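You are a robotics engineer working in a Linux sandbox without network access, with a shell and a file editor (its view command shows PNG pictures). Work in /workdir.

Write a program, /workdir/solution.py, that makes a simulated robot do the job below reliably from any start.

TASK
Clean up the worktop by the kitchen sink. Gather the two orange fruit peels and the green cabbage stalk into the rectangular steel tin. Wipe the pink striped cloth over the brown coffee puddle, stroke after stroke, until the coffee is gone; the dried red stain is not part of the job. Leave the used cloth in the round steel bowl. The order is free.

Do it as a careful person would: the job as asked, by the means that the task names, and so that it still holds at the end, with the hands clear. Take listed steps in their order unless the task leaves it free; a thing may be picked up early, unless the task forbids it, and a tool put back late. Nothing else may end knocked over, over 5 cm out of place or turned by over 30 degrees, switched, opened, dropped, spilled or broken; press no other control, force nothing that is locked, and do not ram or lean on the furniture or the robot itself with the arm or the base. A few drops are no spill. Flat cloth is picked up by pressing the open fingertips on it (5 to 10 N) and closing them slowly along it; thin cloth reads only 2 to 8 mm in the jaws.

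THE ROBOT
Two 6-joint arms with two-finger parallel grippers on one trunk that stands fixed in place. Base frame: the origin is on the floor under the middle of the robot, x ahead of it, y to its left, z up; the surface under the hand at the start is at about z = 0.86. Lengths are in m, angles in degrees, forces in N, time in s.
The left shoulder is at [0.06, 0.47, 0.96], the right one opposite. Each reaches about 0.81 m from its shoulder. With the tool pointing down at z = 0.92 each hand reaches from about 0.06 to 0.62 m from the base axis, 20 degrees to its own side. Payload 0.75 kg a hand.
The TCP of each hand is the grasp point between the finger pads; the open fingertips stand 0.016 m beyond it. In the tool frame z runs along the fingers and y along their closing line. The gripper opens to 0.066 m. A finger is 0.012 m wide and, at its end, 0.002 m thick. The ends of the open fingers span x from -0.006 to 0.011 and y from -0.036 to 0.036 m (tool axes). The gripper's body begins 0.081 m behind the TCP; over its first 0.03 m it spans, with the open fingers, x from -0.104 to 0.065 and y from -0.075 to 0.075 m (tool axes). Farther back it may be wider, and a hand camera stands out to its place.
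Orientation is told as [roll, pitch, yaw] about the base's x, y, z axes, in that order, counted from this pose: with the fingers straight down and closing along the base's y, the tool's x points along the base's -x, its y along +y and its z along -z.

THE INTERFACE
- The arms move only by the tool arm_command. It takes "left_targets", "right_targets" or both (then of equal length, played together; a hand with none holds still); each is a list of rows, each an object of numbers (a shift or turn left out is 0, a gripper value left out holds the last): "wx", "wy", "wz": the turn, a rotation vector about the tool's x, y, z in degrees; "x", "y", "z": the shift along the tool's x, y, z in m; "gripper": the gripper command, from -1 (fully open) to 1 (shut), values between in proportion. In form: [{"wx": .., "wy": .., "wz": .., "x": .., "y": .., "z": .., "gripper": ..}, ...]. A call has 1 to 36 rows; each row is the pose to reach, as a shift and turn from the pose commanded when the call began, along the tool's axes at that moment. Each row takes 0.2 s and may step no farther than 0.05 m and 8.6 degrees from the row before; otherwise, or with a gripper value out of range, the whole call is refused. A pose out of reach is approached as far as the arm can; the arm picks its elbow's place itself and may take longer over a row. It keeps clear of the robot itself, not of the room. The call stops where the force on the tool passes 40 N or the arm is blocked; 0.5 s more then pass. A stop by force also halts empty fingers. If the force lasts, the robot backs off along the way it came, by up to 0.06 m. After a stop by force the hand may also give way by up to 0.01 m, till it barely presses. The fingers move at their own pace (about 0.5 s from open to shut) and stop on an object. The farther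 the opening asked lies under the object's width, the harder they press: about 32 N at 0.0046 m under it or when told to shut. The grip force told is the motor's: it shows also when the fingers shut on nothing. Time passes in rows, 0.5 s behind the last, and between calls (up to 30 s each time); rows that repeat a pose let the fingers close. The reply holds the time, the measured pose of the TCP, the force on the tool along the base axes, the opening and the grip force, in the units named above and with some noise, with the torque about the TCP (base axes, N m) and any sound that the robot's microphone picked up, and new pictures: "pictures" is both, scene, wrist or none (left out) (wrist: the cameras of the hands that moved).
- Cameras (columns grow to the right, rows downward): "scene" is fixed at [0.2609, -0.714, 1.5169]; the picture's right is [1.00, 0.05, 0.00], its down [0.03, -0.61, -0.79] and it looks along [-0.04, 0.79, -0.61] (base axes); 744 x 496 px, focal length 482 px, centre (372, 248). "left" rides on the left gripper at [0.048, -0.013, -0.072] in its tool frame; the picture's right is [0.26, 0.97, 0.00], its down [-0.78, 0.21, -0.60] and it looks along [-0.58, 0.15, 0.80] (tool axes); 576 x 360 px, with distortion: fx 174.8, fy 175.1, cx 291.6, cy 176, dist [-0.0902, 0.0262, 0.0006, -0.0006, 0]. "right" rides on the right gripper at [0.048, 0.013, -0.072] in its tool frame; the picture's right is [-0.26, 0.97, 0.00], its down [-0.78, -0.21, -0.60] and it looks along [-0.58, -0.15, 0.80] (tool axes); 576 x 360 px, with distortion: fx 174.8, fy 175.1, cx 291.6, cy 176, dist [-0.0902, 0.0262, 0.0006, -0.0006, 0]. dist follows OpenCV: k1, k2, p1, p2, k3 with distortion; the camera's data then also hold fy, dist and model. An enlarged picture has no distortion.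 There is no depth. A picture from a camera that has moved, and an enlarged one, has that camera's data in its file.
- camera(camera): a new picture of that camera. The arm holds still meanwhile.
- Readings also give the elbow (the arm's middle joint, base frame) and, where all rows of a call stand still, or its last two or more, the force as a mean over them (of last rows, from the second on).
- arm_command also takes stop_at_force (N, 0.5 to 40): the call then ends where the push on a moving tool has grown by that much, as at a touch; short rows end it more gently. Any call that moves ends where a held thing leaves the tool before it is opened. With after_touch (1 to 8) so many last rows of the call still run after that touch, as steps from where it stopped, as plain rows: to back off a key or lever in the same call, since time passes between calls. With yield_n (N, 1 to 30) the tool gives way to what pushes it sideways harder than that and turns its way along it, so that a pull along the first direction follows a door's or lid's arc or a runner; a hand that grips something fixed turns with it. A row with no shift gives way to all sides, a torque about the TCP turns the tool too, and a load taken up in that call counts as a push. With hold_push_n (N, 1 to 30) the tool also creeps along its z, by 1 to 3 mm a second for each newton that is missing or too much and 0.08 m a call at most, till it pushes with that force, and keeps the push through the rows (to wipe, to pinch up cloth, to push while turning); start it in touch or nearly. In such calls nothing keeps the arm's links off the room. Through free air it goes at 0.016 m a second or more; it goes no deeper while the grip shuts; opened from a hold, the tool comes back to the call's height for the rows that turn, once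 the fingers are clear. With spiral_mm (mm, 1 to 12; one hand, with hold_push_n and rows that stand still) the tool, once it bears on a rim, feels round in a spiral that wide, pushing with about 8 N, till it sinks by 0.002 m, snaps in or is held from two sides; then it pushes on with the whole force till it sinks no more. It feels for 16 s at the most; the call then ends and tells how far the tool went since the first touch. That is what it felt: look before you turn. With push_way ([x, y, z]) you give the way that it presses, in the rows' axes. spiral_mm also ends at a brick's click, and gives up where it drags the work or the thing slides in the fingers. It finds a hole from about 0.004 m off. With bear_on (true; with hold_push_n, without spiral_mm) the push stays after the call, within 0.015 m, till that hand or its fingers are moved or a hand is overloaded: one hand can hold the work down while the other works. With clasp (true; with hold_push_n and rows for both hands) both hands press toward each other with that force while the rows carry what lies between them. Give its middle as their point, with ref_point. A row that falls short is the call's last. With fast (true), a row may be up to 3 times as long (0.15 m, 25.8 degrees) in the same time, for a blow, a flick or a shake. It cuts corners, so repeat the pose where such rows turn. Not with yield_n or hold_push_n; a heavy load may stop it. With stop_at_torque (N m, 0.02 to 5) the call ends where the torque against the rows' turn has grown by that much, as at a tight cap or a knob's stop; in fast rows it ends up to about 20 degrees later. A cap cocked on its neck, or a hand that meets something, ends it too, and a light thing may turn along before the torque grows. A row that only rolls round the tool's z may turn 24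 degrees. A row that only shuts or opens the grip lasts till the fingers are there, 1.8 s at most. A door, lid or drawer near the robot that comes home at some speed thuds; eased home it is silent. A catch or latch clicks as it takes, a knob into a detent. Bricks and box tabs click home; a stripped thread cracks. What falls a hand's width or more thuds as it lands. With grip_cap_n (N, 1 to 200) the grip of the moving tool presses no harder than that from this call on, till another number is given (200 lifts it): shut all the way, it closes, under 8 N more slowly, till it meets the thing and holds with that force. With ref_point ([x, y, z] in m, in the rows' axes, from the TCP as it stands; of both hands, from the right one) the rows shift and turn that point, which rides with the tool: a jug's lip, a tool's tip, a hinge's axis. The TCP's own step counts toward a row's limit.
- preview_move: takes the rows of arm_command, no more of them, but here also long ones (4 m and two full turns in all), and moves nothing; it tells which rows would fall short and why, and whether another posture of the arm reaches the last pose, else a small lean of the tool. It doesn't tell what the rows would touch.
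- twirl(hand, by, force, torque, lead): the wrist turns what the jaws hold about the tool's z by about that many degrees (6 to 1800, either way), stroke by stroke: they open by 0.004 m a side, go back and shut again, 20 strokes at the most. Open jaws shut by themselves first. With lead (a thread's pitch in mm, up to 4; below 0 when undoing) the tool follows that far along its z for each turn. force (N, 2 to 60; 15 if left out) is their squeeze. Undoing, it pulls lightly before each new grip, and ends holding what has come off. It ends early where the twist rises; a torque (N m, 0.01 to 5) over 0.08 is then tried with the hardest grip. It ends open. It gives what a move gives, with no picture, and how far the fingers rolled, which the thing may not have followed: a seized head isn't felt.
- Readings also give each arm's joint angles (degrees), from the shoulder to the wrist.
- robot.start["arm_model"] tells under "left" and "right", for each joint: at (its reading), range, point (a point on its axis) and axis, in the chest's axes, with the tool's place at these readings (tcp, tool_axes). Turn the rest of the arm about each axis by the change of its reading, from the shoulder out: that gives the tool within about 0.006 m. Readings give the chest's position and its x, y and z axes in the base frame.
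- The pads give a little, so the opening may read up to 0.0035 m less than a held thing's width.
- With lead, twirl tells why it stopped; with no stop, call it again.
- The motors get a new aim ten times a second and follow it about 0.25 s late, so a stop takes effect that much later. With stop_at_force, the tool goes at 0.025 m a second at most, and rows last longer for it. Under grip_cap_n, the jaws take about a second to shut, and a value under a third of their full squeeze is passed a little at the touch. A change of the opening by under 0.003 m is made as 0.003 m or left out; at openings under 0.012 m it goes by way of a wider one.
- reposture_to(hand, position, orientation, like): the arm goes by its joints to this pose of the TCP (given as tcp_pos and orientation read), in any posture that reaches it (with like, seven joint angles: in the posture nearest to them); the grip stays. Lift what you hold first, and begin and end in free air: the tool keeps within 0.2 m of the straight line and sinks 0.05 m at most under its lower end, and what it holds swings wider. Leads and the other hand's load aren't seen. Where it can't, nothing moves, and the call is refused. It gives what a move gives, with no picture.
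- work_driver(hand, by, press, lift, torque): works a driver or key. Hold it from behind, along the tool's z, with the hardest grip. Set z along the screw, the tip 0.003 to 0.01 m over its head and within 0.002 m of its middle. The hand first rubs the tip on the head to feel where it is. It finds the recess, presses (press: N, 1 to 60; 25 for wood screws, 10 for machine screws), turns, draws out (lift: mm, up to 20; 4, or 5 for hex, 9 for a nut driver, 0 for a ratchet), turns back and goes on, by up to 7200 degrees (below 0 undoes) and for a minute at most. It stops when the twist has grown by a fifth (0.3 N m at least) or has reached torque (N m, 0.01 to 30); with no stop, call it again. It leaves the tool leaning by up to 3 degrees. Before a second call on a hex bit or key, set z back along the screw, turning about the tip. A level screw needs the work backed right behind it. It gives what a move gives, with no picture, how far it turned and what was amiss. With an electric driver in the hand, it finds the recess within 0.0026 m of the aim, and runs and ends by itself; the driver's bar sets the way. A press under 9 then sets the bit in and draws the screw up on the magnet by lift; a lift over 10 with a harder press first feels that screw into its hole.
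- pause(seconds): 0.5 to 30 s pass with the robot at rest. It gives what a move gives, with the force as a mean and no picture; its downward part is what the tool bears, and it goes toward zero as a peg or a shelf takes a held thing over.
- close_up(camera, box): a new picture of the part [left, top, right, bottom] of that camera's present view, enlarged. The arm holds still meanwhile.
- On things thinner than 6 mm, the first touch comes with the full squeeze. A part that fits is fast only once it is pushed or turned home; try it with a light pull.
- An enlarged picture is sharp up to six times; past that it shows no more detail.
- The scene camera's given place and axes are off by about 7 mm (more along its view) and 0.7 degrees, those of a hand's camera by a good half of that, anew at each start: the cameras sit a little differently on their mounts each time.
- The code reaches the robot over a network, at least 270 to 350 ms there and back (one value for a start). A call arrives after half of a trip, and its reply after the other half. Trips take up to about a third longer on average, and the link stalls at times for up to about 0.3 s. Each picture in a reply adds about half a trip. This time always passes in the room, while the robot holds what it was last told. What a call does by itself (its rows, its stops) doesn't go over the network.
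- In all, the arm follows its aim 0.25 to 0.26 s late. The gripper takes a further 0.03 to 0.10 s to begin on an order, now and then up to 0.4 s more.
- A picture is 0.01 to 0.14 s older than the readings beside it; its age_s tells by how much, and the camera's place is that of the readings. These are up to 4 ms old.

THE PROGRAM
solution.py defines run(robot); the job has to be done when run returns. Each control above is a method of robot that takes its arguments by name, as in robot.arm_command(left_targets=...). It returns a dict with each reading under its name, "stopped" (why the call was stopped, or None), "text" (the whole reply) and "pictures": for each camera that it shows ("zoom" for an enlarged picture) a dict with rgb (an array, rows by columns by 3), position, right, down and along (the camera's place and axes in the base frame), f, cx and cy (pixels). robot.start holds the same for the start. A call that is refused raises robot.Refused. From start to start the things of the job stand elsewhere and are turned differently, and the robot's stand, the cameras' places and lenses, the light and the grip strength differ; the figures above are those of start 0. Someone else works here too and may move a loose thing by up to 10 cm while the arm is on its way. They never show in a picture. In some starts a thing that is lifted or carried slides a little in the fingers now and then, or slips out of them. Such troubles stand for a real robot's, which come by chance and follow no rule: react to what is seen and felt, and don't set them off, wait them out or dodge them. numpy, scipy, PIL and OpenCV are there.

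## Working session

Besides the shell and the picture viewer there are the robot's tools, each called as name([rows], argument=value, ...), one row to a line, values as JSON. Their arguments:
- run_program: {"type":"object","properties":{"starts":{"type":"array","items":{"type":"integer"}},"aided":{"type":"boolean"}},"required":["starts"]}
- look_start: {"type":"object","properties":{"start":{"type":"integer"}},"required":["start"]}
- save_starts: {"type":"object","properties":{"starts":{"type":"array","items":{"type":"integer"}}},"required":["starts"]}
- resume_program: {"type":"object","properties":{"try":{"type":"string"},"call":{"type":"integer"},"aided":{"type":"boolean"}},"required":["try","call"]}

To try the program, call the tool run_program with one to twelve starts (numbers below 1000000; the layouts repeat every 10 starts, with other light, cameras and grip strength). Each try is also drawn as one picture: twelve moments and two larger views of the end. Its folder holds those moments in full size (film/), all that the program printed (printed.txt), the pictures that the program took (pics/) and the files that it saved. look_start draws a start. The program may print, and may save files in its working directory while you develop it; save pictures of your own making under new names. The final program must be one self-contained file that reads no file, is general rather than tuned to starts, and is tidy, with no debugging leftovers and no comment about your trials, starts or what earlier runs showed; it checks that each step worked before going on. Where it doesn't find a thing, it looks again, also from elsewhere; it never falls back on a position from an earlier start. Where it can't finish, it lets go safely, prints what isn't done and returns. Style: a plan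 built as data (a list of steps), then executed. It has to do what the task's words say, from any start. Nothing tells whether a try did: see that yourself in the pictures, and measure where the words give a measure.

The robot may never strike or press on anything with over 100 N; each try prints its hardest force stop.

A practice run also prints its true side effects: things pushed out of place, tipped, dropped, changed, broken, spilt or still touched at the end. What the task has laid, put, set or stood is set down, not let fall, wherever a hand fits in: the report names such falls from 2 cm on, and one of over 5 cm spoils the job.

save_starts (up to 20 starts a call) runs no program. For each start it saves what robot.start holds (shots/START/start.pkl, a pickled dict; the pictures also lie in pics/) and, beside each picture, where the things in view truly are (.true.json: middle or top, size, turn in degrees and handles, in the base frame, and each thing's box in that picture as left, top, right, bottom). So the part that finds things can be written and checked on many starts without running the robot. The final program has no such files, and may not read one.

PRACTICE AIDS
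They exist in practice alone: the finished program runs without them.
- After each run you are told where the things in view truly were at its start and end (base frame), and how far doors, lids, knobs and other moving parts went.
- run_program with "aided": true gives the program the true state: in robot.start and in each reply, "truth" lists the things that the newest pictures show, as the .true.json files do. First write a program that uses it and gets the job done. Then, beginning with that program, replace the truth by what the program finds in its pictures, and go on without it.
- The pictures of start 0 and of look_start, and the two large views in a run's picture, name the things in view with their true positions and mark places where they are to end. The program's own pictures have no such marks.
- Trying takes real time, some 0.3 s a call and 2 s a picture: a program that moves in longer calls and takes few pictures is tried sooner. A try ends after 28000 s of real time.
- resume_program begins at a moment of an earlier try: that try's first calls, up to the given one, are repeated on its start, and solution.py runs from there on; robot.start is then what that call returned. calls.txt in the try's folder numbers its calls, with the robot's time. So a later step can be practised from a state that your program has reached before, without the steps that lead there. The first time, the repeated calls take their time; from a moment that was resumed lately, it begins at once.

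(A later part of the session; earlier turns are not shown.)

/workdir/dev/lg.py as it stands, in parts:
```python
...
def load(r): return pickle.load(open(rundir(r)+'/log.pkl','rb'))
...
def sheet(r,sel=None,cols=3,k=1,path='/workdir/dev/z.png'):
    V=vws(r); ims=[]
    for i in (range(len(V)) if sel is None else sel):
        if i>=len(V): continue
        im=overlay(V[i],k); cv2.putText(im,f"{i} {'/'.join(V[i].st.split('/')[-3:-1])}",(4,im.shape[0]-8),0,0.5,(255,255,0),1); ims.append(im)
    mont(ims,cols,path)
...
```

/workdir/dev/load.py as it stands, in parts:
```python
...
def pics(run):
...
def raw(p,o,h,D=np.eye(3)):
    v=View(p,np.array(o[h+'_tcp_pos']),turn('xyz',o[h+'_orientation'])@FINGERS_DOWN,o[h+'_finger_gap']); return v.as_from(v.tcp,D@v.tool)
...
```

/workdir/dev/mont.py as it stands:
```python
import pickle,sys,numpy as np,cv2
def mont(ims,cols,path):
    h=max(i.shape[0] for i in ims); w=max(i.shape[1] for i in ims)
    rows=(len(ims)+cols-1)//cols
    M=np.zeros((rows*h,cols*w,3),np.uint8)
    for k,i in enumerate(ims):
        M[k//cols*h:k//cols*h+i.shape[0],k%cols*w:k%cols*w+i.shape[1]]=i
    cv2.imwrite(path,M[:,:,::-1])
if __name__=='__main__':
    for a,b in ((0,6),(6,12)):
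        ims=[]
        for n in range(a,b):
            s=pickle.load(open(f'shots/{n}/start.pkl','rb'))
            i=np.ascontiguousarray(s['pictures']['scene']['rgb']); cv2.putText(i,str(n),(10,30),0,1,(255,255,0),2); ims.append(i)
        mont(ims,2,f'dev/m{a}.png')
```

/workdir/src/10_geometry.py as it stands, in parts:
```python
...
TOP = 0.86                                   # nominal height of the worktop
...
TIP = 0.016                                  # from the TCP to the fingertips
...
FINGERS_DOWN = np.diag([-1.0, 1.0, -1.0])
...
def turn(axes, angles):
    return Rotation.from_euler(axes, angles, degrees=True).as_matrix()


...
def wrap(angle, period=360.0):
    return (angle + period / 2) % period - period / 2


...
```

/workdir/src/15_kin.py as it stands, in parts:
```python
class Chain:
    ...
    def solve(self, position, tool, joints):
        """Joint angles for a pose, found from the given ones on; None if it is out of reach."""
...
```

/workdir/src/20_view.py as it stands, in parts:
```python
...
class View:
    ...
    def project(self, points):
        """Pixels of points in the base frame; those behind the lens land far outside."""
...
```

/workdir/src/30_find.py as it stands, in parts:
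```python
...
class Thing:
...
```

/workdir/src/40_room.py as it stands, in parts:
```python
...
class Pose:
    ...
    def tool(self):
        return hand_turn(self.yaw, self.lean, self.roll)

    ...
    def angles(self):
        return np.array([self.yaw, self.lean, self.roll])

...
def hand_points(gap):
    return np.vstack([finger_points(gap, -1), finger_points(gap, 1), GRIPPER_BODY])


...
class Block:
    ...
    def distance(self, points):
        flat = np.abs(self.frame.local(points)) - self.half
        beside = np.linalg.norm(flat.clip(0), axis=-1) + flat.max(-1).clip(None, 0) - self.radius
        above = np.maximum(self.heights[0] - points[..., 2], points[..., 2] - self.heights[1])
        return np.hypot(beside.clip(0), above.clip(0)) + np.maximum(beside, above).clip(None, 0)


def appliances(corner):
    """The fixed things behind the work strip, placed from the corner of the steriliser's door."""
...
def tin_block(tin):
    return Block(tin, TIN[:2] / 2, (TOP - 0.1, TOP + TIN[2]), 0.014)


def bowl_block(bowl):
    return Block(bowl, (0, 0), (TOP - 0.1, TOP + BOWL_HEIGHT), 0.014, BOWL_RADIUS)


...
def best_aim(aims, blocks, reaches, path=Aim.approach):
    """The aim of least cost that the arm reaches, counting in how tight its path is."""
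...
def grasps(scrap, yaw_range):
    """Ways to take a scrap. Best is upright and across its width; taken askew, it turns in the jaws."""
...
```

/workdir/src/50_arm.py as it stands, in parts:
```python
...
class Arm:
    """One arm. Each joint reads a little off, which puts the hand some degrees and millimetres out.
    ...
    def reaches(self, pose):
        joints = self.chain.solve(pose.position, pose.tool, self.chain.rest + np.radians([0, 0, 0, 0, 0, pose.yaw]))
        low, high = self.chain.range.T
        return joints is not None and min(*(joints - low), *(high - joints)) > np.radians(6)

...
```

```bash
cd /workdir && python dev/lg.py 011_start3 40 135 | cut -c1-200; echo; python dev/lg.py 011_start4 44 80 | cut -c1-200
```

```text
40 PIC14 pick/come_down_on TRUE p(379,189,871)145.0 T(398,211,890)-34.0 s(384,54,867)-90.0 p(458,62,867)-85.0 C(403,-253,861) B(421,-86,880)2.0
       find_scraps s(383,57)86° s0.87
41 l pick/sink (385,52,876) (3,0,-92) F (-4,5,-2) g51.1/0 row 10 (left hand): force
42 l pick/sink (385,54,877) (3,1,-92) F (-7,10,-2) g51.1/0 row 2 (left hand): force
43 l pick/set_gap (385,52,881) (3,0,-93) F (-5,7,2) g28.7/6 
       touch miss -1.1 offsets [-1.2  0.7 -0.8  2.8  2.2  1.2] 1.4
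44 l gather_scrap/pick (385,54,893) (2,2,-93) F (-5,7,-6) g28.7/6 
45 l gather_scrap/pick (387,52,984) (2,2,-92) F (-4,6,-7) g28.7/6 
46 PIC15 gather_scrap/deposit TRUE p(379,189,871)145.0 T(398,211,890)-34.0 s(387,53,971)-91.0^2 p(458,62,867)-85.0 C(403,-253,861) B(421,-86,880)2.0
       best_aim (402,230,885) -32,0,10 c184.7 t14.5
50 PIC16 gather_scrap/deposit TRUE p(379,189,871)145.0 T(398,211,890)-34.0 s(408,235,1023)-33.0^10 p(458,62,867)-85.0 C(403,-253,861) B(421,-86,880)2.0
       find_tin (390,210)56° s0.40
51 l gather_scrap/deposit (404,224,972) (13,-3,-37) F (2,0,6) g28.7/6 
52 PIC17 gather_scrap/deposit TRUE p(379,189,871)145.0 T(398,211,890)-34.0 s(408,229,956)-34.0^10 p(458,62,867)-85.0 C(403,-253,861) B(421,-86,880)2.0
       find_tin (391,208)53° s0.34
53 l settle/follow (402,219,962) (12,-2,-41) F (1,-1,6) g28.7/6 
54 l deposit/sink (404,221,888) (13,-2,-41) F (3,-3,9) g28.7/6 
55 l deposit/set_gap (404,221,887) (13,-2,-41) F (-2,2,3) g37.4/0 
56 l gather_scrap/deposit (404,223,977) (13,0,-40) F (2,-1,-9) g37.4/0 
58 PIC18 scraps_in_sight/look_from TRUE p(378,189,871)145.0 T(397,211,890)-34.0 s(409,227,871)-38.0 p(458,62,867)-85.0 C(403,-253,861) B(421,-86,880)2.0
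       find_tin (395,214)58° s0.48
       find_bowl (417,-56)-2° s0.16
       find_scraps p(455,62)-87° s0.84
       best_aim (444,58,882) -147,30,10 c249.6 t264.9
61 PIC19 pick/come_down_on 
       find_scraps p(459,65)-84° s0.87
62 l come_down_on/follow (433,48,935) (14,33,-150) F (0,-2,7) g65.5/0 
63 PIC20 pick/come_down_on 
       find_scraps p(458,64)-87° s0.90
64 l settle/follow (430,48,911) (11,33,-151) F (-4,6,2) g65.5/0 
65 l pick/sink (441,49,896) (11,33,-151) F (-2,4,-2) g65.5/0 row 7 (left hand): force
66 l pick/sink (442,49,896) (11,33,-151) F (-2,5,-1) g65.5/0 row 3 (left hand): force
67 l pick/set_gap (441,49,896) (11,33,-150) F (-1,2,0) g0.0/0 
68 l pick/set_gap (441,49,896) (11,33,-150) F (-1,2,-1) g65.8/0 
69 l attempt/withdraw (385,36,974) (9,33,-152) F (1,-1,-8) g65.8/0 
71 PIC21 scraps_in_sight/look_from 
       find_tin (396,214)57° s0.53
       find_bowl (417,-57)1° s0.15
       find_scraps p(455,62)-87° s0.82
       best_aim (444,63,884) -27,-40,10 c260.4 t233.4
74 PIC22 pick/come_down_on 
       find_scraps p(456,62)-87° s0.80
75 l come_down_on/follow (418,56,912) (12,-42,-33) F (-8,12,2) g65.8/0 
76 PIC23 pick/come_down_on 
       find_scraps p(455,62)-87° s0.84
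77 l pick/sink (442,48,887) (12,-42,-33) F (4,-3,-1) g65.8/0 row 12 (left hand): force
78 l pick/sink (443,48,887) (11,-42,-32) F (3,-3,1) g65.8/0 row 4 (left hand): force
79 l pick/set_gap (443,48,888) (12,-43,-32) F (2,0,0) g11.5/0 row 2 (left hand): the held thing left the tool
80 l pick/set_gap (444,48,888) (12,-43,-32) F (2,0,0) g65.8/0 
81 l attempt/withdraw (356,65,981) (12,-42,-33) F (7,-15,-2) g65.8/0 
83 PIC24 scraps_in_sight/look_from TRUE p(378,189,871)145.0 T(397,211,890)-34.0 s(409,227,871)-38.0 p(483,38,867)-66.0 C(403,-253,861) B(421,-86,880)2.0
       find_tin (396,214)57° s0.52
       find_bowl (415,-89)-0° s0.24
       find_scraps p(480,36)-70° s0.84
       best_aim (470,40,881) -10,-45,-5 c226.2 t491.4
86 PIC25 pick/come_down_on 
       find_scraps p(481,36)-67° s0.79
87 l come_down_on/follow (439,34,910) (-3,-47,-17) F (-9,12,3) g65.8/0 
88 PIC26 pick/come_down_on 
       find_scraps p(479,37)-67° s0.80
89 l settle/follow (437,34,911) (-3,-47,-16) F (-8,11,2) g65.8/0 
90 l pick/sink (464,23,885) (-4,-48,-16) F (8,-9,-1) g65.8/0 row 12 (left hand): force
91 l pick/sink (464,23,884) (-4,-48,-17) F (5,-9,2) g65.8/0 row 3 (left hand): force
92 l pick/set_gap (464,25,884) (-4,-47,-16) F (0,0,0) g35.3/5 
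       touch miss -1.8 offsets [-1.1  1.  -1.6  2.8  2.7  1.2] 0.7
93 l gather_scrap/pick (448,31,887) (-3,-46,-17) F (10,-14,-7) g35.3/5 
94 l gather_scrap/pick (350,59,993) (-3,-47,-16) F (8,-15,-3) g35.3/4 
95 PIC27 gather_scrap/deposit TRUE p(378,189,871)145.0 T(397,211,890)-34.0 s(409,227,871)-38.0 p(370,64,975)-52.0 C(403,-253,861) B(421,-86,880)2.0
       best_aim (374,188,897) -33,0,-5 c201.9 t0.0
97 PIC28 gather_scrap/deposit TRUE p(378,189,871)145.0 T(397,211,890)-34.0 s(409,227,871)-38.0 p(360,181,1028)-87.0^43 C(403,-253,861) B(421,-86,880)2.0
       find_tin (393,209)53° s0.31
98 l gather_scrap/deposit (372,182,962) (-3,-3,-40) F (0,-1,7) g35.3/4 
99 PIC29 gather_scrap/deposit TRUE p(378,189,871)145.0 T(397,211,890)-34.0 s(409,227,871)-38.0 p(370,181,943)-87.0^44 C(403,-253,861) B(421,-86,880)2.0
       find_tin (399,212)56° s0.28
       find_tin (393,208)53° s0.32
100 l deposit/sink (373,183,897) (-2,-2,-40) F (1,-1,10) g33.9/5 
101 l deposit/set_gap (373,183,895) (-2,-2,-40) F (1,-1,6) g43.7/0 
102 l gather_scrap/deposit (372,184,974) (-2,1,-40) F (1,-1,-9) g43.7/0 
104 PIC30 scraps_in_sight/look_from TRUE p(388,187,871)159.0 T(397,211,890)-34.0 s(409,227,871)-38.0 p(375,181,885)-64.0 C(403,-253,861) B(421,-86,880)2.0
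       find_tin (397,214)57° s0.58
       find_bowl (415,-93)-1° s0.23
       find_scraps 
106 PIC31 scraps_in_sight/look_from 
       find_tin (393,210)54° s0.54
       find_bowl (407,-56)1° s0.16
       find_scraps 
108 PIC32 scraps_in_sight/look_from 
       find_tin (388,211)56° s0.48
       find_bowl (414,-88)-1° s0.30
       find_scraps 
110 PIC33 scraps_in_sight/look_from 
       find_tin (390,206)56° s0.48
       find_bowl (432,188)-3° s0.21
       find_scraps 
113 PIC34 search/look_from 
       find_patch [('array', (906, 2), array([ 0.39053201, -0.42286442])), np.float64(0.0)]
115 PIC35 search/look_from 
       find_patch [('array', (5756, 2), array([ 0.39497776, -0.25247223])), np.float64(0.0)]
       best_aim None
117 PIC36 search/look_from 
       find_patch [('array', (5753, 2), array([ 0.3950146 , -0.25250385])), np.float64(0.0)]
       best_aim None
118 PIC37 search/look_from 
       find_patch [('array', (5755, 2), array([ 0.39465143, -0.25258652])), np.float64(0.0)]
       best_aim None
119 PIC38 search/look_from 
       find_patch [('array', (5755, 2), array([ 0.39447802, -0.25258646])), np.float64(0.0)]
       best_aim None
121 PIC39 cloth_is_in_bowl/look_from 
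       find_bowl (409,-85)-0° s0.52
       lies_in_bowl False
123 PIC40 search/look_from 
       find_patch [('array', (5758, 2), array([ 0.39465439, -0.25229791])), np.float64(0.0)]
       best_aim None
125 PIC41 cloth_is_in_bowl/look_from 
       find_bowl (409,-85)-2° s0.52
       lies_in_bowl False
127 PIC42 search/look_from 
       find_patch [('array', (5771, 2), array([ 0.39461393, -0.25247155])), np.float64(0.0)]
       best_aim None
129 PIC43 cloth_is_in_bowl/look_from 
       find_bowl (409,-85)-1° s0.52
       lies_in_bowl False
131 PIC44 search/look_from 
       find_patch [('array', (5780, 2), array([ 0.39451592, -0.25219944])), np.float64(0.0)]
       best_aim None
133 PIC45 cloth_is_in_bowl/look_from 
       find_bowl (409,-85)-4° s0.53
       lies_in_bowl False
135 PIC46 search/look_from 
       find_patch [('array', (5783, 2), array([ 0.39432008, -0.25201639])), np.float64(0.0)]
       best_aim None

44 PIC13 gather_scrap/deposit TRUE p(324,269,871)-67.0 T(350,287,890)119.0 s(323,272,1028)-65.0^6 p(420,122,867)-114.0 C(353,-203,861) B(337,-38,880)179.0
       find_tin (347,282)29° s0.36
45 l gather_scrap/deposit (317,261,977) (-8,-3,-56) F (2,0,6) g29.3/4 
46 PIC14 gather_scrap/deposit TRUE p(324,269,871)-67.0 T(350,287,890)119.0 s(316,267,964)-64.0^5 p(420,122,867)-114.0 C(353,-203,861) B(337,-38,880)179.0
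       find_tin (345,282)27° s0.37
47 l deposit/sink (317,259,900) (-9,-2,-58) F (2,-1,6) g29.3/4 
48 l deposit/set_gap (317,260,900) (-9,-2,-58) F (4,-1,4) g38.1/0 
49 l gather_scrap/deposit (315,260,984) (-10,0,-58) F (1,0,-10) g38.3/0 
51 PIC15 scraps_in_sight/look_from TRUE p(323,269,871)-68.0 T(349,286,890)118.0 s(314,265,885)-67.0 p(420,122,867)-114.0 C(353,-203,861) B(337,-38,880)179.0
       find_tin (349,287)28° s0.54
       find_bowl (336,-43)-5° s0.37
       find_scraps p(422,123)68° s0.84
       best_aim (411,123,884) -22,-40,10 c400.1 t124.8
54 PIC16 pick/come_down_on 
       find_scraps p(425,119)68° s0.85
55 l come_down_on/follow (395,137,899) (6,-38,-14) F (-8,12,2) g66.0/0 
56 PIC17 pick/come_down_on 
       find_scraps p(426,119)68° s0.89
57 l settle/follow (399,133,906) (5,-38,-13) F (-9,11,2) g66.0/0 
58 l pick/sink (422,129,880) (5,-38,-13) F (2,-1,-2) g66.0/0 row 11 (left hand): force
59 l pick/sink (422,130,881) (5,-38,-13) F (1,4,-2) g66.0/0 row 3 (left hand): force
60 l pick/set_gap (420,129,881) (5,-38,-13) F (1,2,0) g55.1/3 
       touch miss -0.8 offsets [ 2.   0.3 -0.  -4.2 -0.1 -1.7] -0.7
61 l gather_scrap/pick (404,131,888) (6,-38,-14) F (11,-12,-7) g54.0/5 
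62 l gather_scrap/pick (323,139,984) (6,-38,-14) F (6,-12,-3) g54.0/5 
63 PIC18 gather_scrap/deposit TRUE p(323,269,871)-68.0 T(349,286,890)118.0 s(314,265,885)-67.0 p(323,128,973)-113.0^1 C(353,-203,861) B(337,-38,880)179.0
       best_aim (366,296,885) -62,0,5 c156.4 t0.0
65 PIC19 gather_scrap/deposit TRUE p(323,269,871)-68.0 T(349,286,890)118.0 s(314,265,885)-67.0 p(362,316,1019)-153.0^40 C(353,-203,861) B(337,-38,880)179.0
       find_tin (344,285)27° s0.34
66 l gather_scrap/deposit (361,293,968) (2,-2,-58) F (1,0,6) g54.0/5 
67 PIC20 gather_scrap/deposit TRUE p(323,269,871)-68.0 T(349,286,890)118.0 s(314,265,885)-67.0 p(359,302,955)-155.0^39 C(353,-203,861) B(337,-38,880)179.0
       find_tin (345,283)27° s0.39
68 l settle/follow (358,290,962) (2,-2,-58) F (1,-1,7) g54.0/5 
69 l deposit/sink (361,292,886) (1,-2,-58) F (-1,1,0) g36.1/0 row 19 (left hand): the held thing left the tool
70 l deposit/sink (362,292,886) (2,-2,-57) F (5,-2,-2) g19.2/0 
71 l deposit/set_gap (362,292,886) (2,-2,-57) F (3,-2,-2) g63.1/0 
72 l gather_scrap/deposit (361,294,987) (2,0,-57) F (1,-1,-10) g63.1/0 
74 PIC21 scraps_in_sight/look_from TRUE p(313,267,871)-66.0 T(347,290,890)120.0 s(305,264,885)-66.0 p(345,310,871)-163.0 C(353,-203,861) B(337,-38,880)179.0
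       find_tin (347,290)29° s0.56
       find_bowl (336,-38)2° s0.36
       find_scraps 
76 PIC22 scraps_in_sight/look_from 
       find_tin (346,287)31° s0.53
       find_bowl (335,-33)2° s0.30
       find_scraps 
78 PIC23 scraps_in_sight/look_from 
       find_tin (298,265)27° s0.26
       find_bowl (336,-39)2° s0.44
       find_scraps 
80 PIC24 scraps_in_sight/look_from 
       find_tin (335,659)85° s0.25
       find_bowl (409,317)-2° s0.15
       find_scraps 
```

```bash
cd /workdir && python - <<'E'
import sys; sys.path.insert(0,'dev'); from lg import *
sheet('011_start3',[18,19,20,22,23,26],3)
L=load('011_start3')
class R: start=L[0][3]
arm=Arm(R,'right')
print(np.degrees(arm.chain.range).round(), np.degrees(arm.chain.rest).round())
for p in ((0.395,-0.252,0.878),(0.395,-0.252,0.978),(0.355,-0.2,0.878),(0.355,-0.45,0.878),(0.3,-0.5,0.978)):
  for s in (1,-1,0):
    pose=Pose(np.array(p),-90)
    j=arm.chain.solve(pose.position, pose.tool, arm.chain.rest + np.radians([0, 0, 0, 0, 0, s*pose.yaw]))
    print(p,s,None if j is None else np.degrees(j).round())
for e in load('010_start4'):
    if e[0]=='arm_command' and ('pinch' in e[1] or 'lay' in e[1]): print(e[3]['right_joint angles'],e[3]['right_orientation'])
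for e in L:
    if e[0]=='arm_command' and 'sink' in e[1]: print(e[3]['left_joint angles'],e[3]['left_orientation'])
E
```

```text
[[-175.  175.]
 [-104.   70.]
 [   2.  178.]
 [-175.  175.]
 [-105.  126.]
 [-175.  175.]] [ 50.   4.  76.  -0. 101.  50.]
(0.395, -0.252, 0.878) 1 [  33.   16.  104.    0.   59. -237.]
(0.395, -0.252, 0.878) -1 [ 33.  16. 104.   0.  59. 123.]
(0.395, -0.252, 0.878) 0 [ 33.  16. 104.   0.  59. 123.]
(0.395, -0.252, 0.978) 1 [  33.    9.   94.    0.   77. -237.]
(0.395, -0.252, 0.978) -1 [ 33.   9.  94.   0.  77. 123.]
(0.395, -0.252, 0.978) 0 [ 33.   9.  94.   0.  77. 123.]
(0.355, -0.2, 0.878) 1 [  42.   16.  104.    0.   59. -228.]
(0.355, -0.2, 0.878) -1 [ 42.  16. 104.   0.  59. 132.]
(0.355, -0.2, 0.878) 0 [ 42.  16. 104.   0.  59. 132.]
(0.355, -0.45, 0.878) 1 [   4.   -0.  128.    0.   52. -266.]
(0.355, -0.45, 0.878) -1 [  4.  -0. 128.   0.  53.  94.]
(0.355, -0.45, 0.878) 0 [  4.  -0. 128.   0.  53.  94.]
(0.3, -0.5, 0.978) 1 [  -7.  -20.  126.    0.   74. -277.]
(0.3, -0.5, 0.978) -1 [ -7. -20. 126.   0.  74.  83.]
(0.3, -0.5, 0.978) 0 [ -7. -20. 126.   0.  74.  83.]
[38.0, -34.4, 0.0, 110.2, -4.4, 91.2, 23.1] [1.2, -13.8, 14.1]
[37.8, -34.5, 0.0, 110.3, -4.4, 91.1, 23.0] [1.2, -13.7, 14.1]
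[37.8, -34.6, 0.0, 110.5, -4.3, 91.1, 23.0] [1.2, -13.7, 14.0]
[29.6, -29.5, 0.0, 109.3, -1.6, 88.7, 14.7] [1.4, -11.6, 14.5]
[54.5, -8.3, 0.0, 90.6, -6.4, 88.1, 39.9] [1.4, -11.6, 14.1]
[42.3, 8.5, 0.0, 87.9, 1.1, 83.5, 132.0] [-0.6, 0.9, -90.0]
[41.8, 13.3, 0.0, 101.0, 1.7, 65.7, 132.1] [-1.0, 1.2, -91.1]
[41.7, 16.7, 0.0, 104.0, 1.8, 59.1, 132.2] [-0.9, 1.2, -91.5]
[41.7, 16.7, 0.0, 104.0, 1.9, 58.8, 131.9] [-0.7, 1.5, -91.3]
[41.9, 16.7, 0.0, 104.0, 1.8, 57.9, 132.4] [0.0, 2.1, -91.5]
[32.9, 7.6, 0.0, 117.5, 1.3, 53.6, 123.8] [0.4, 1.6, -91.7]
[36.4, 4.7, 0.0, 121.4, 1.3, 52.7, 127.3] [0.3, 1.5, -91.7]
[32.0, 11.3, 0.0, 112.2, 1.4, 55.4, 122.9] [0.3, 1.5, -91.8]
[34.1, 8.1, 0.0, 116.8, 1.3, 53.8, 125.0] [0.5, 1.6, -91.8]
[36.4, 4.8, 0.0, 121.3, 1.3, 52.7, 127.3] [0.3, 1.5, -91.7]
[31.9, 11.3, 0.0, 112.2, 1.3, 55.3, 122.9] [0.4, 1.5, -91.8]
[32.6, 5.5, 0.0, 101.4, 1.5, 74.7, 123.6] [-2.2, 0.2, -91.5]
[46.1, 2.0, 0.0, 87.9, -2.8, 86.5, 48.0] [0.8, -4.6, -1.8]
[46.8, 1.9, 0.0, 86.2, -2.3, 87.4, 47.4] [1.7, -4.7, -0.7]
[56.7, 34.3, 0.0, 44.3, 1.2, 100.9, 147.0] [-0.7, 1.1, -90.1]
[56.7, 34.4, 0.0, 55.7, 1.3, 90.5, 146.9] [-1.4, 0.1, -90.2]
[56.5, 34.5, 0.0, 67.9, 1.6, 76.7, 146.8] [-0.8, 1.6, -90.7]
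[56.5, 34.5, 0.0, 67.9, 1.2, 76.7, 146.9] [-0.5, 1.4, -90.7]
[56.4, 34.4, 0.0, 47.5, 1.6, 98.4, 147.4] [-1.5, 0.5, -90.9]
[66.5, 23.1, 0.0, 49.8, -8.3, 99.9, 50.6] [0.6, -10.8, 13.8]
[42.7, -20.4, 0.0, 101.2, -3.5, 88.3, 27.5] [1.9, -11.3, 14.7]
[58.9, 32.3, 0.0, 78.4, -2.7, 67.3, -2.2] [2.6, -1.9, -62.1]
[58.9, 32.3, 0.0, 78.1, -2.7, 68.4, -2.3] [2.6, -1.1, -62.1]
[40.7, 18.7, 0.0, 99.5, 2.6, 59.2, 0.7] [-2.3, -2.6, -38.6]
[53.2, 38.6, 0.0, 67.1, -3.0, 72.3, -38.5] [3.4, 0.2, -92.4]
[53.2, 38.6, 0.0, 67.0, -3.0, 73.0, -38.5] [3.2, 0.7, -92.4]
[41.8, 18.6, 0.0, 99.8, -14.5, 60.6, 8.0] [12.6, -2.1, -41.0]
[58.4, 38.1, 0.0, 71.1, -36.4, 61.8, -80.5] [11.2, 32.7, -150.6]
[58.4, 38.1, 0.0, 71.1, -36.5, 61.6, -80.4] [11.4, 32.8, -150.6]
[57.0, 30.4, 0.0, 91.1, -52.5, 35.1, 67.0] [11.7, -42.2, -32.6]
[57.0, 30.4, 0.0, 91.0, -52.6, 34.9, 67.2] [11.4, -42.4, -32.3]
[55.8, 34.3, 0.0, 86.9, -58.0, 29.5, 82.7] [-3.9, -47.6, -16.1]
[55.8, 34.2, 0.0, 86.9, -57.8, 29.4, 82.1] [-3.6, -47.5, -16.6]
[41.4, 17.5, 0.0, 98.4, 2.8, 61.8, 0.1] [-2.5, -2.2, -39.9]
```

View /workdir/dev/z.png

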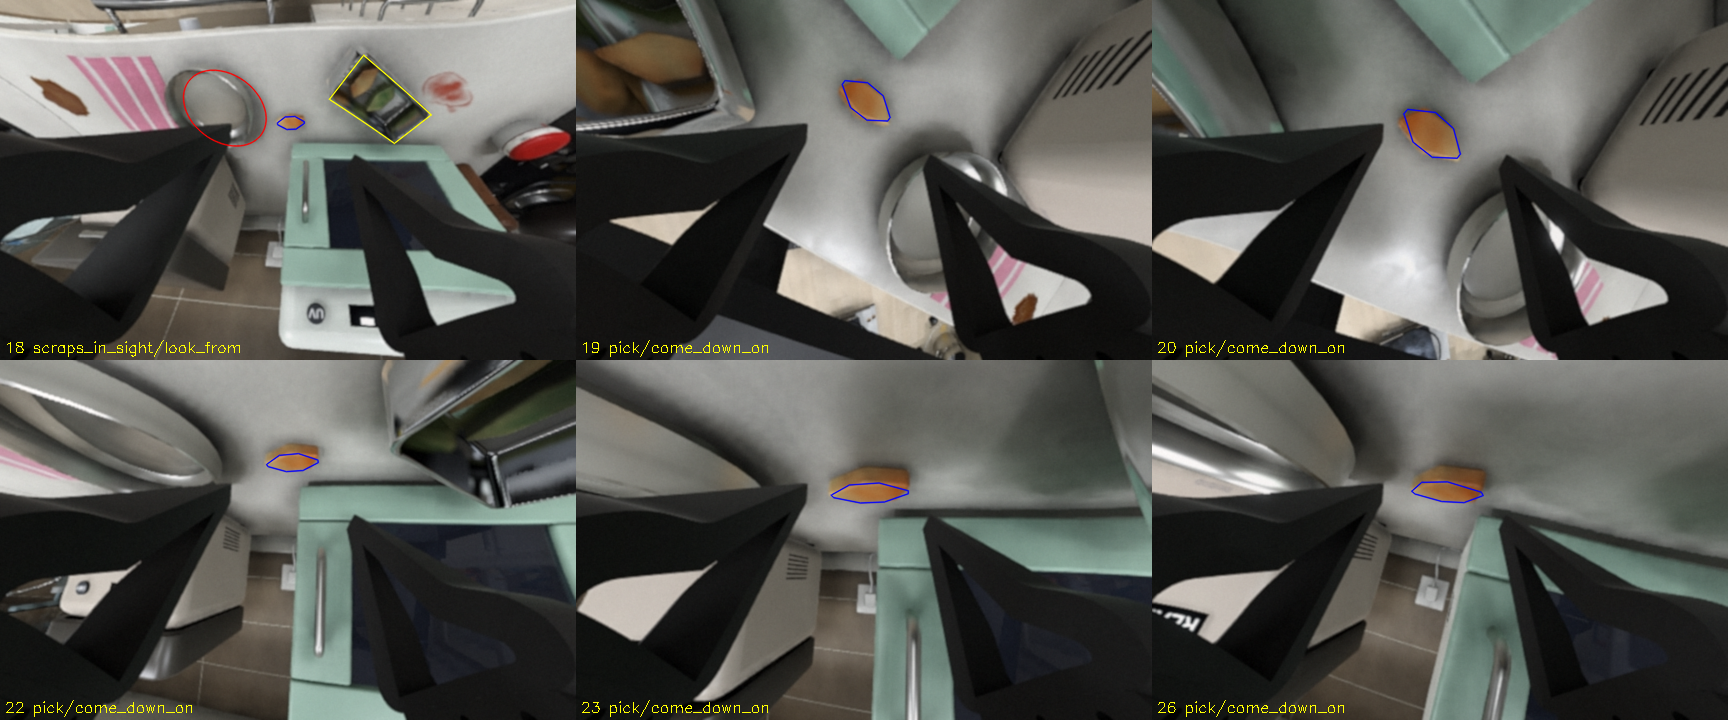

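```bash
cd /workdir && sed -i 's/np.radians(\[0, 0, 0, 0, 0, pose.yaw\])/np.radians([0, 0, 0, 0, 0, -pose.yaw])/' src/50_arm.py
cat > dev/tplan3.py <<'E'
import sys; sys.path.insert(0,'/workdir/dev')
from load import *
class R: start=pickle.load(open('/workdir/shots/0/start.pkl','rb'))
arm=Arm(R,'left')
def layout(n):
    T={}
    P=next(pics(f'006_start{20+n}'))
    for t in P[4]['truth']: T.setdefault(t['name'],[]).append(t)
    piv=np.array(T['steriliser door'][0]['pivot']); corner=piv[:2]-[0,0.33]
    S=[Thing(np.array(t['centre'][:2]),t['yaw']) for k in('fruit peel','cabbage stalk') for t in T[k]]
    t=T['steel loaf tin'][0]; tin=Thing(np.array(t['centre'][:2]),t['yaw']+90)
    bowl=Thing(np.array(T['scrap bowl'][0]['centre'][:2]))
    S.sort(key=lambda s:s.xy[0]); return corner,S,tin,bowl
if __name__=='__main__':
  for n in range(10):
    corner,S,tin,bowl=layout(n)
    f=lambda t:f"({(t.xy-corner)[0]*1000:.0f},{(t.xy-corner)[1]*1000:.0f}){wrap(t.yaw,180):.0f}"
    B=appliances(corner)+[tin_block(tin),bowl_block(bowl)]
    g=best_aim(grasps(S[-1],arm.yaw_range),B,arm.reaches)
    print(n,corner.round(3),*[f(s) for s in S],'tin',f(tin),'bowl',f(bowl),f"| skew {wrap(g.pose.yaw-S[-1].yaw,180)} {g.pose.angles} t{g.tight:.2f}")
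E
python dev/tplan3.py
```

```text
0 [0.459 0.115] (-185,-10)74 (-125,-11)-90 (-56,-1)-63 tin (-85,153)-44 bowl (-119,-145)0 | skew 30.0 [-33. -45.  10.] t0.02
1 [0.509 0.065] (-180,-16)-90 (-118,-8)88 (-70,-16)-90 tin (-115,191)65 bowl (-119,-145)0 | skew 0.0 [ 90. -10. -10.] t0.09
2 [0.459 0.115] (-180,-16)-90 (-125,-11)-90 (-57,-24)30 tin (-118,107)4 bowl (-119,-145)0 | skew 60.0 [ 90. -20. -10.] t0.40
3 [0.509 0.065] (-183,-9)-58 (-125,-11)-90 (-51,-3)-85 tin (-111,146)57 bowl (-88,-151)0 | skew 60.0 [-25. -40.  10.] t0.39
4 [0.459 0.115] (-189,3)77 (-125,-11)-90 (-39,7)66 tin (-108,172)29 bowl (-122,-153)0 | skew -90.0 [-24. -40.  10.] t0.25
5 [0.409 0.115] (-180,-16)-90 (-125,-11)-90 (-57,-16)-90 tin (-139,70)-1 bowl (-119,-145)0 | skew 0.0 [ 90. -20. -10.] t0.13
6 [0.459 0.065] (-180,-16)-90 (-125,-11)-90 (-58,-22)-31 tin (-111,181)-49 bowl (-100,-151)0 | skew 15.0 [-16. -40.   0.] t0.00
7 [0.409 0.065] (-133,78)44 (-125,-11)-90 (-61,9)-21 tin (-101,213)-63 bowl (-119,-145)0 | skew -15.0 [-36. -40.  10.] t0.00
8 [0.409 0.065] (-180,-16)-90 (-119,1)16 (-33,-32)-7 tin (-105,132)-13 bowl (-119,-145)0 | skew -15.0 [-22. -45.   0.] t0.80
9 [0.459 0.165] (-180,-16)-90 (-157,78)-37 (-47,78)48 tin (-84,212)55 bowl (-119,-145)0 | skew -30.0 [ 18. -45.   0.] t0.06
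```

```bash
cd /workdir && python - <<'E'
import sys; sys.path.insert(0,'dev'); from lg import *
L=load('011_start3')
class R: start=L[0][3]
arm=Arm(R,'left'); k=0
corner=np.array([0.509,0.065]); B=appliances(corner)+[tin_block(Thing(np.array([.397,.211]),56)),bowl_block(Thing(np.array([.421,-.086])))]
for e in L[1:]:
    if e[0]=='note':
        if e[1][0]=='view' and e[1][1]['side']=='left': arm.offsets=e[1][1]['off']
        if e[1][0]=='find_door': print(e[1])
        continue
    k+=1
    if k in (64,65,66,67,77,78,90,91,92):
        arm.reply=e[3]; p=arm.pose; H=hand_points(arm.gap); P=H@p.tool.T+p.position
        print(k,f3(p.position),p.angles.round(),'low',[int(1000*(P[a:a+48,2].min()-TOP)) for a in (0,48)],int(1000*(P[96:,2].min()-TOP)),[f'{int(1000*d.min())}'+(f"@{(H[d.argmin()]*1000).astype(int)}" if d.min()<0.025 else '') for d in (b.distance(P) for b in B)], e[3]['left_torque'])
print([t for t in L[0][3]['truth'] if 'door' in t['name']])
E
ls runs/011_start3/film runs/002_start9/pics runs/003_start9/pics
```

```text
('find_door', array([0.513, 0.06 ]))
64 (431,58,904) [-147.   30.    9.] low [22, 32] 58 ['46', '22@[ 68   7 -65]', '112', '132', '95', '29', '20@[-18  48 -16]'] [0.24, 0.21, 0.18]
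65 (442,60,890) [-147.   30.   10.] low [8, 18] 43 ['36', '13@[ 68   7 -65]', '107', '136', '93', '22@[  5 -75 -70]', '13@[-21  51 -24]'] [-0.32, -0.06, -0.14]
66 (443,60,890) [-147.   30.   10.] low [8, 18] 43 ['35', '12@[ 68   7 -65]', '107', '136', '93', '22@[  5 -75 -70]', '13@[-21  51 -24]'] [-0.26, -0.07, -0.21]
67 (442,59,890) [-147.   30.   10.] low [13, 13] 43 ['36', '13@[ 68   7 -65]', '107', '136', '93', '22@[  5 -75 -70]', '30'] [-0.24, 0.05, -0.06]
77 (450,61,881) [-26. -41.  10.] low [-2, 6] 21 ['32', '14@[-27  58 -40]', '124', '139', '79', '3@[ 54  35 -65]', '18@[-21 -51 -24]'] [-0.39, -0.11, -0.29]
78 (450,60,882) [-26. -41.   9.] low [-1, 6] 21 ['32', '14@[-27  58 -40]', '124', '139', '78', '3@[ 54  35 -65]', '18@[-21 -51 -24]'] [-0.29, 0.08, -0.16]
90 (474,37,879) [-10. -46.  -6.] low [2, -1] 13 ['11@[-6 35 16]', '7@[-30  60 -64]', '99', '136', '67', '18@[  33   45 -111]', '0@[ 25 -58 -40]'] [-0.2, 0.07, -0.21]
91 (474,37,879) [-10. -46.  -5.] low [2, -2] 13 ['11@[-6 35 16]', '7@[-30  60 -64]', '99', '135', '67', '18@[  33   45 -111]', '0@[ 25 -58 -40]'] [0.39, 0.07, 0.4]
92 (473,39,878) [-10. -45.  -6.] low [0, -2] 13 ['13@[-104   21  -81]', '10@[-30  45 -56]', '113', '138', '68', '16@[  33   45 -111]', '16@[ 27 -45 -48]'] [0.02, -0.1, -0.06]
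[{'name': 'steriliser door', 'centre': [0.516, 0.226, 1.009], 'handles': [[0.477, 0.095, 1.01]], 'moves': 'turns', 'axis': [0.0, 0.0, -1.0], 'pivot': [0.509, 0.395, 0.86], 'now': 0.0, 'shut_open': [0.0, 100.0]}]
runs/002_start9/pics:
000_left.json
000_left.png
000_right.json
000_right.png
000_scene.json
000_scene.png
004_zoom.json
004_zoom.png
005_zoom.json
005_zoom.png
006_right.json
006_right.png
007_left.json
007_left.png
009_left.json
009_left.png
010_left.json
010_left.png
011_left.json
011_left.png
013_left.json
013_left.png
014_zoom.json
014_zoom.png
015_left.json
015_left.png
017_left.json
017_left.png
018_left.json
018_left.png
020_zoom.json
020_zoom.png
021_left.json
021_left.png
022_left.json
022_left.png
024_left.json
024_left.png

runs/003_start9/pics:
000_left.json
000_left.png
000_right.json
000_right.png
000_scene.json
000_scene.png
003_zoom.json
003_zoom.png
007_zoom.json
007_zoom.png
010_right.json
010_right.png
013_right.json
013_right.png
015_zoom.json
015_zoom.png
016_right.json
016_right.png
018_zoom.json
018_zoom.png
019_right.json
019_right.png
020_zoom.json
020_zoom.png

runs/011_start3/film:
00_0s.png
01_19s.png
02_38s.png
03_55s.png
04_74s.png
05_93s.png
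06_114s.png
07_141s.png
08_174s.png
09_195s.png
10_232s.png
11_273s.png
```

```bash
cd /workdir && python - <<'E'
import sys; sys.path.insert(0,'dev'); from load import *
L=pickle.load(open('runs/003_start9/log.pkl','rb')); last={}; ims=[]
for t,o in L:
    last={**last,**o}
    if 'zoom' in o['pictures'] and len(ims)<2:
        p=o['pictures']['zoom']; tool=turn('xyz',last['left_orientation'])@FINGERS_DOWN; tcp=np.array(last['left_tcp_pos'])
        im=np.ascontiguousarray(p['rgb'].copy()); ax=np.array([p[k] for k in('right','down','along')]).T
        def pr(P): c=(P@tool.T+tcp-p['position'])@ax; return np.c_[p['f']*c[:,0]/c[:,2]+p['cx'],p['f']*c[:,1]/c[:,2]+p['cy']]
        im=(255*(im/255)**0.55).astype(np.uint8)
        for u,v in pr(hand_points(last['left_finger_gap'])): cv2.circle(im,(int(u),int(v)),1,(255,0,0),-1)
        for u,v in pr(np.array([[0.048,-0.013,-0.072]])): cv2.circle(im,(int(u),int(v)),3,(0,255,0),-1)
        ims.append(im); print(im.shape)
mont(ims,2,'dev/z.png')
E
```

```text
(496, 744, 3)
(496, 744, 3)
```

View /workdir/dev/z.png

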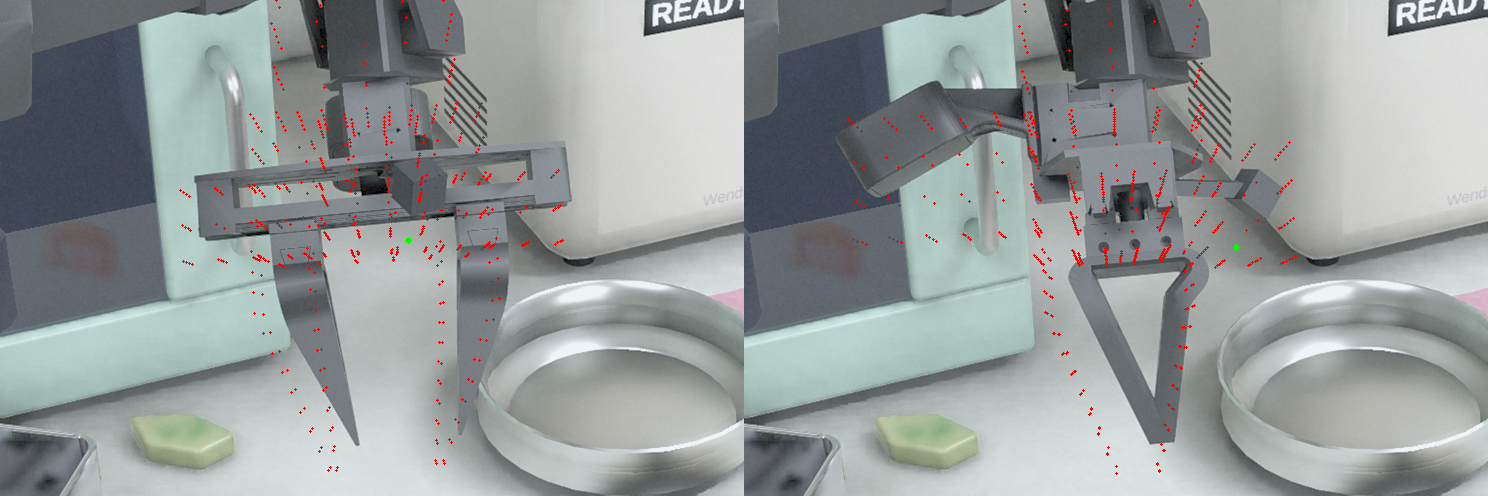

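```bash
cd /workdir && cat > dev/ttips.py <<'E'
import sys; sys.path.insert(0,'/workdir/dev')
from load import *
ims=[]
for n in range(20):
    s=pickle.load(open(f'/workdir/shots/{n}/start.pkl','rb')); p=s['pictures']['left']
    v=raw(p,s,'left'); 
    P=np.array([[x,y,TIP] for y in(-0.033,0.033) for x in(-0.006,0.011)])
    px=v.project(v.tcp+P@v.tool.T)
    k=3; im=cv2.resize(v.rgb[100:190,200:390],None,fx=k,fy=k,interpolation=cv2.INTER_CUBIC)
    im=(255*(im/255)**0.6).astype(np.uint8)
    for u,w in px: cv2.circle(im,(int((u-200+.5)*k),int((w-100+.5)*k)),2,(255,0,0),-1)
    cv2.putText(im,str(n),(4,20),0,0.6,(255,255,0),2)
    if n<12: ims.append(im)
    print(n,px.round().astype(int).tolist(),(v.tool.T@(v.eye-v.tcp)*1000).round(1),round(p['f'],1),round(p['cx'],1),round(p['cy'],1))
mont(ims,3,'/workdir/dev/z.png')
E
python dev/ttips.py | head -8
```

```text
0 [[234, 148], [237, 120], [341, 172], [353, 149]] [ 47.  -13.1 -72.8] 174.8 291.6 176.0
1 [[235, 149], [238, 121], [342, 173], [354, 150]] [ 47.2 -13.8 -72.9] 174.8 291.6 176.0
2 [[235, 152], [238, 125], [340, 176], [352, 153]] [ 50.  -13.9 -73.2] 174.8 291.6 176.0
3 [[234, 147], [237, 118], [341, 171], [353, 148]] [ 46.6 -12.9 -73.3] 174.8 291.6 176.0
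4 [[231, 149], [234, 120], [338, 172], [350, 149]] [ 47.8 -11.8 -73. ] 174.8 291.6 176.0
5 [[232, 148], [234, 119], [339, 172], [351, 148]] [ 47.1 -11.7 -73. ] 174.8 291.6 176.0
6 [[232, 151], [234, 123], [338, 174], [349, 151]] [ 49.4 -11.8 -72.9] 174.8 291.6 176.0
7 [[232, 147], [234, 119], [339, 171], [351, 148]] [ 47.  -11.8 -73.1] 174.8 291.6 176.0
```

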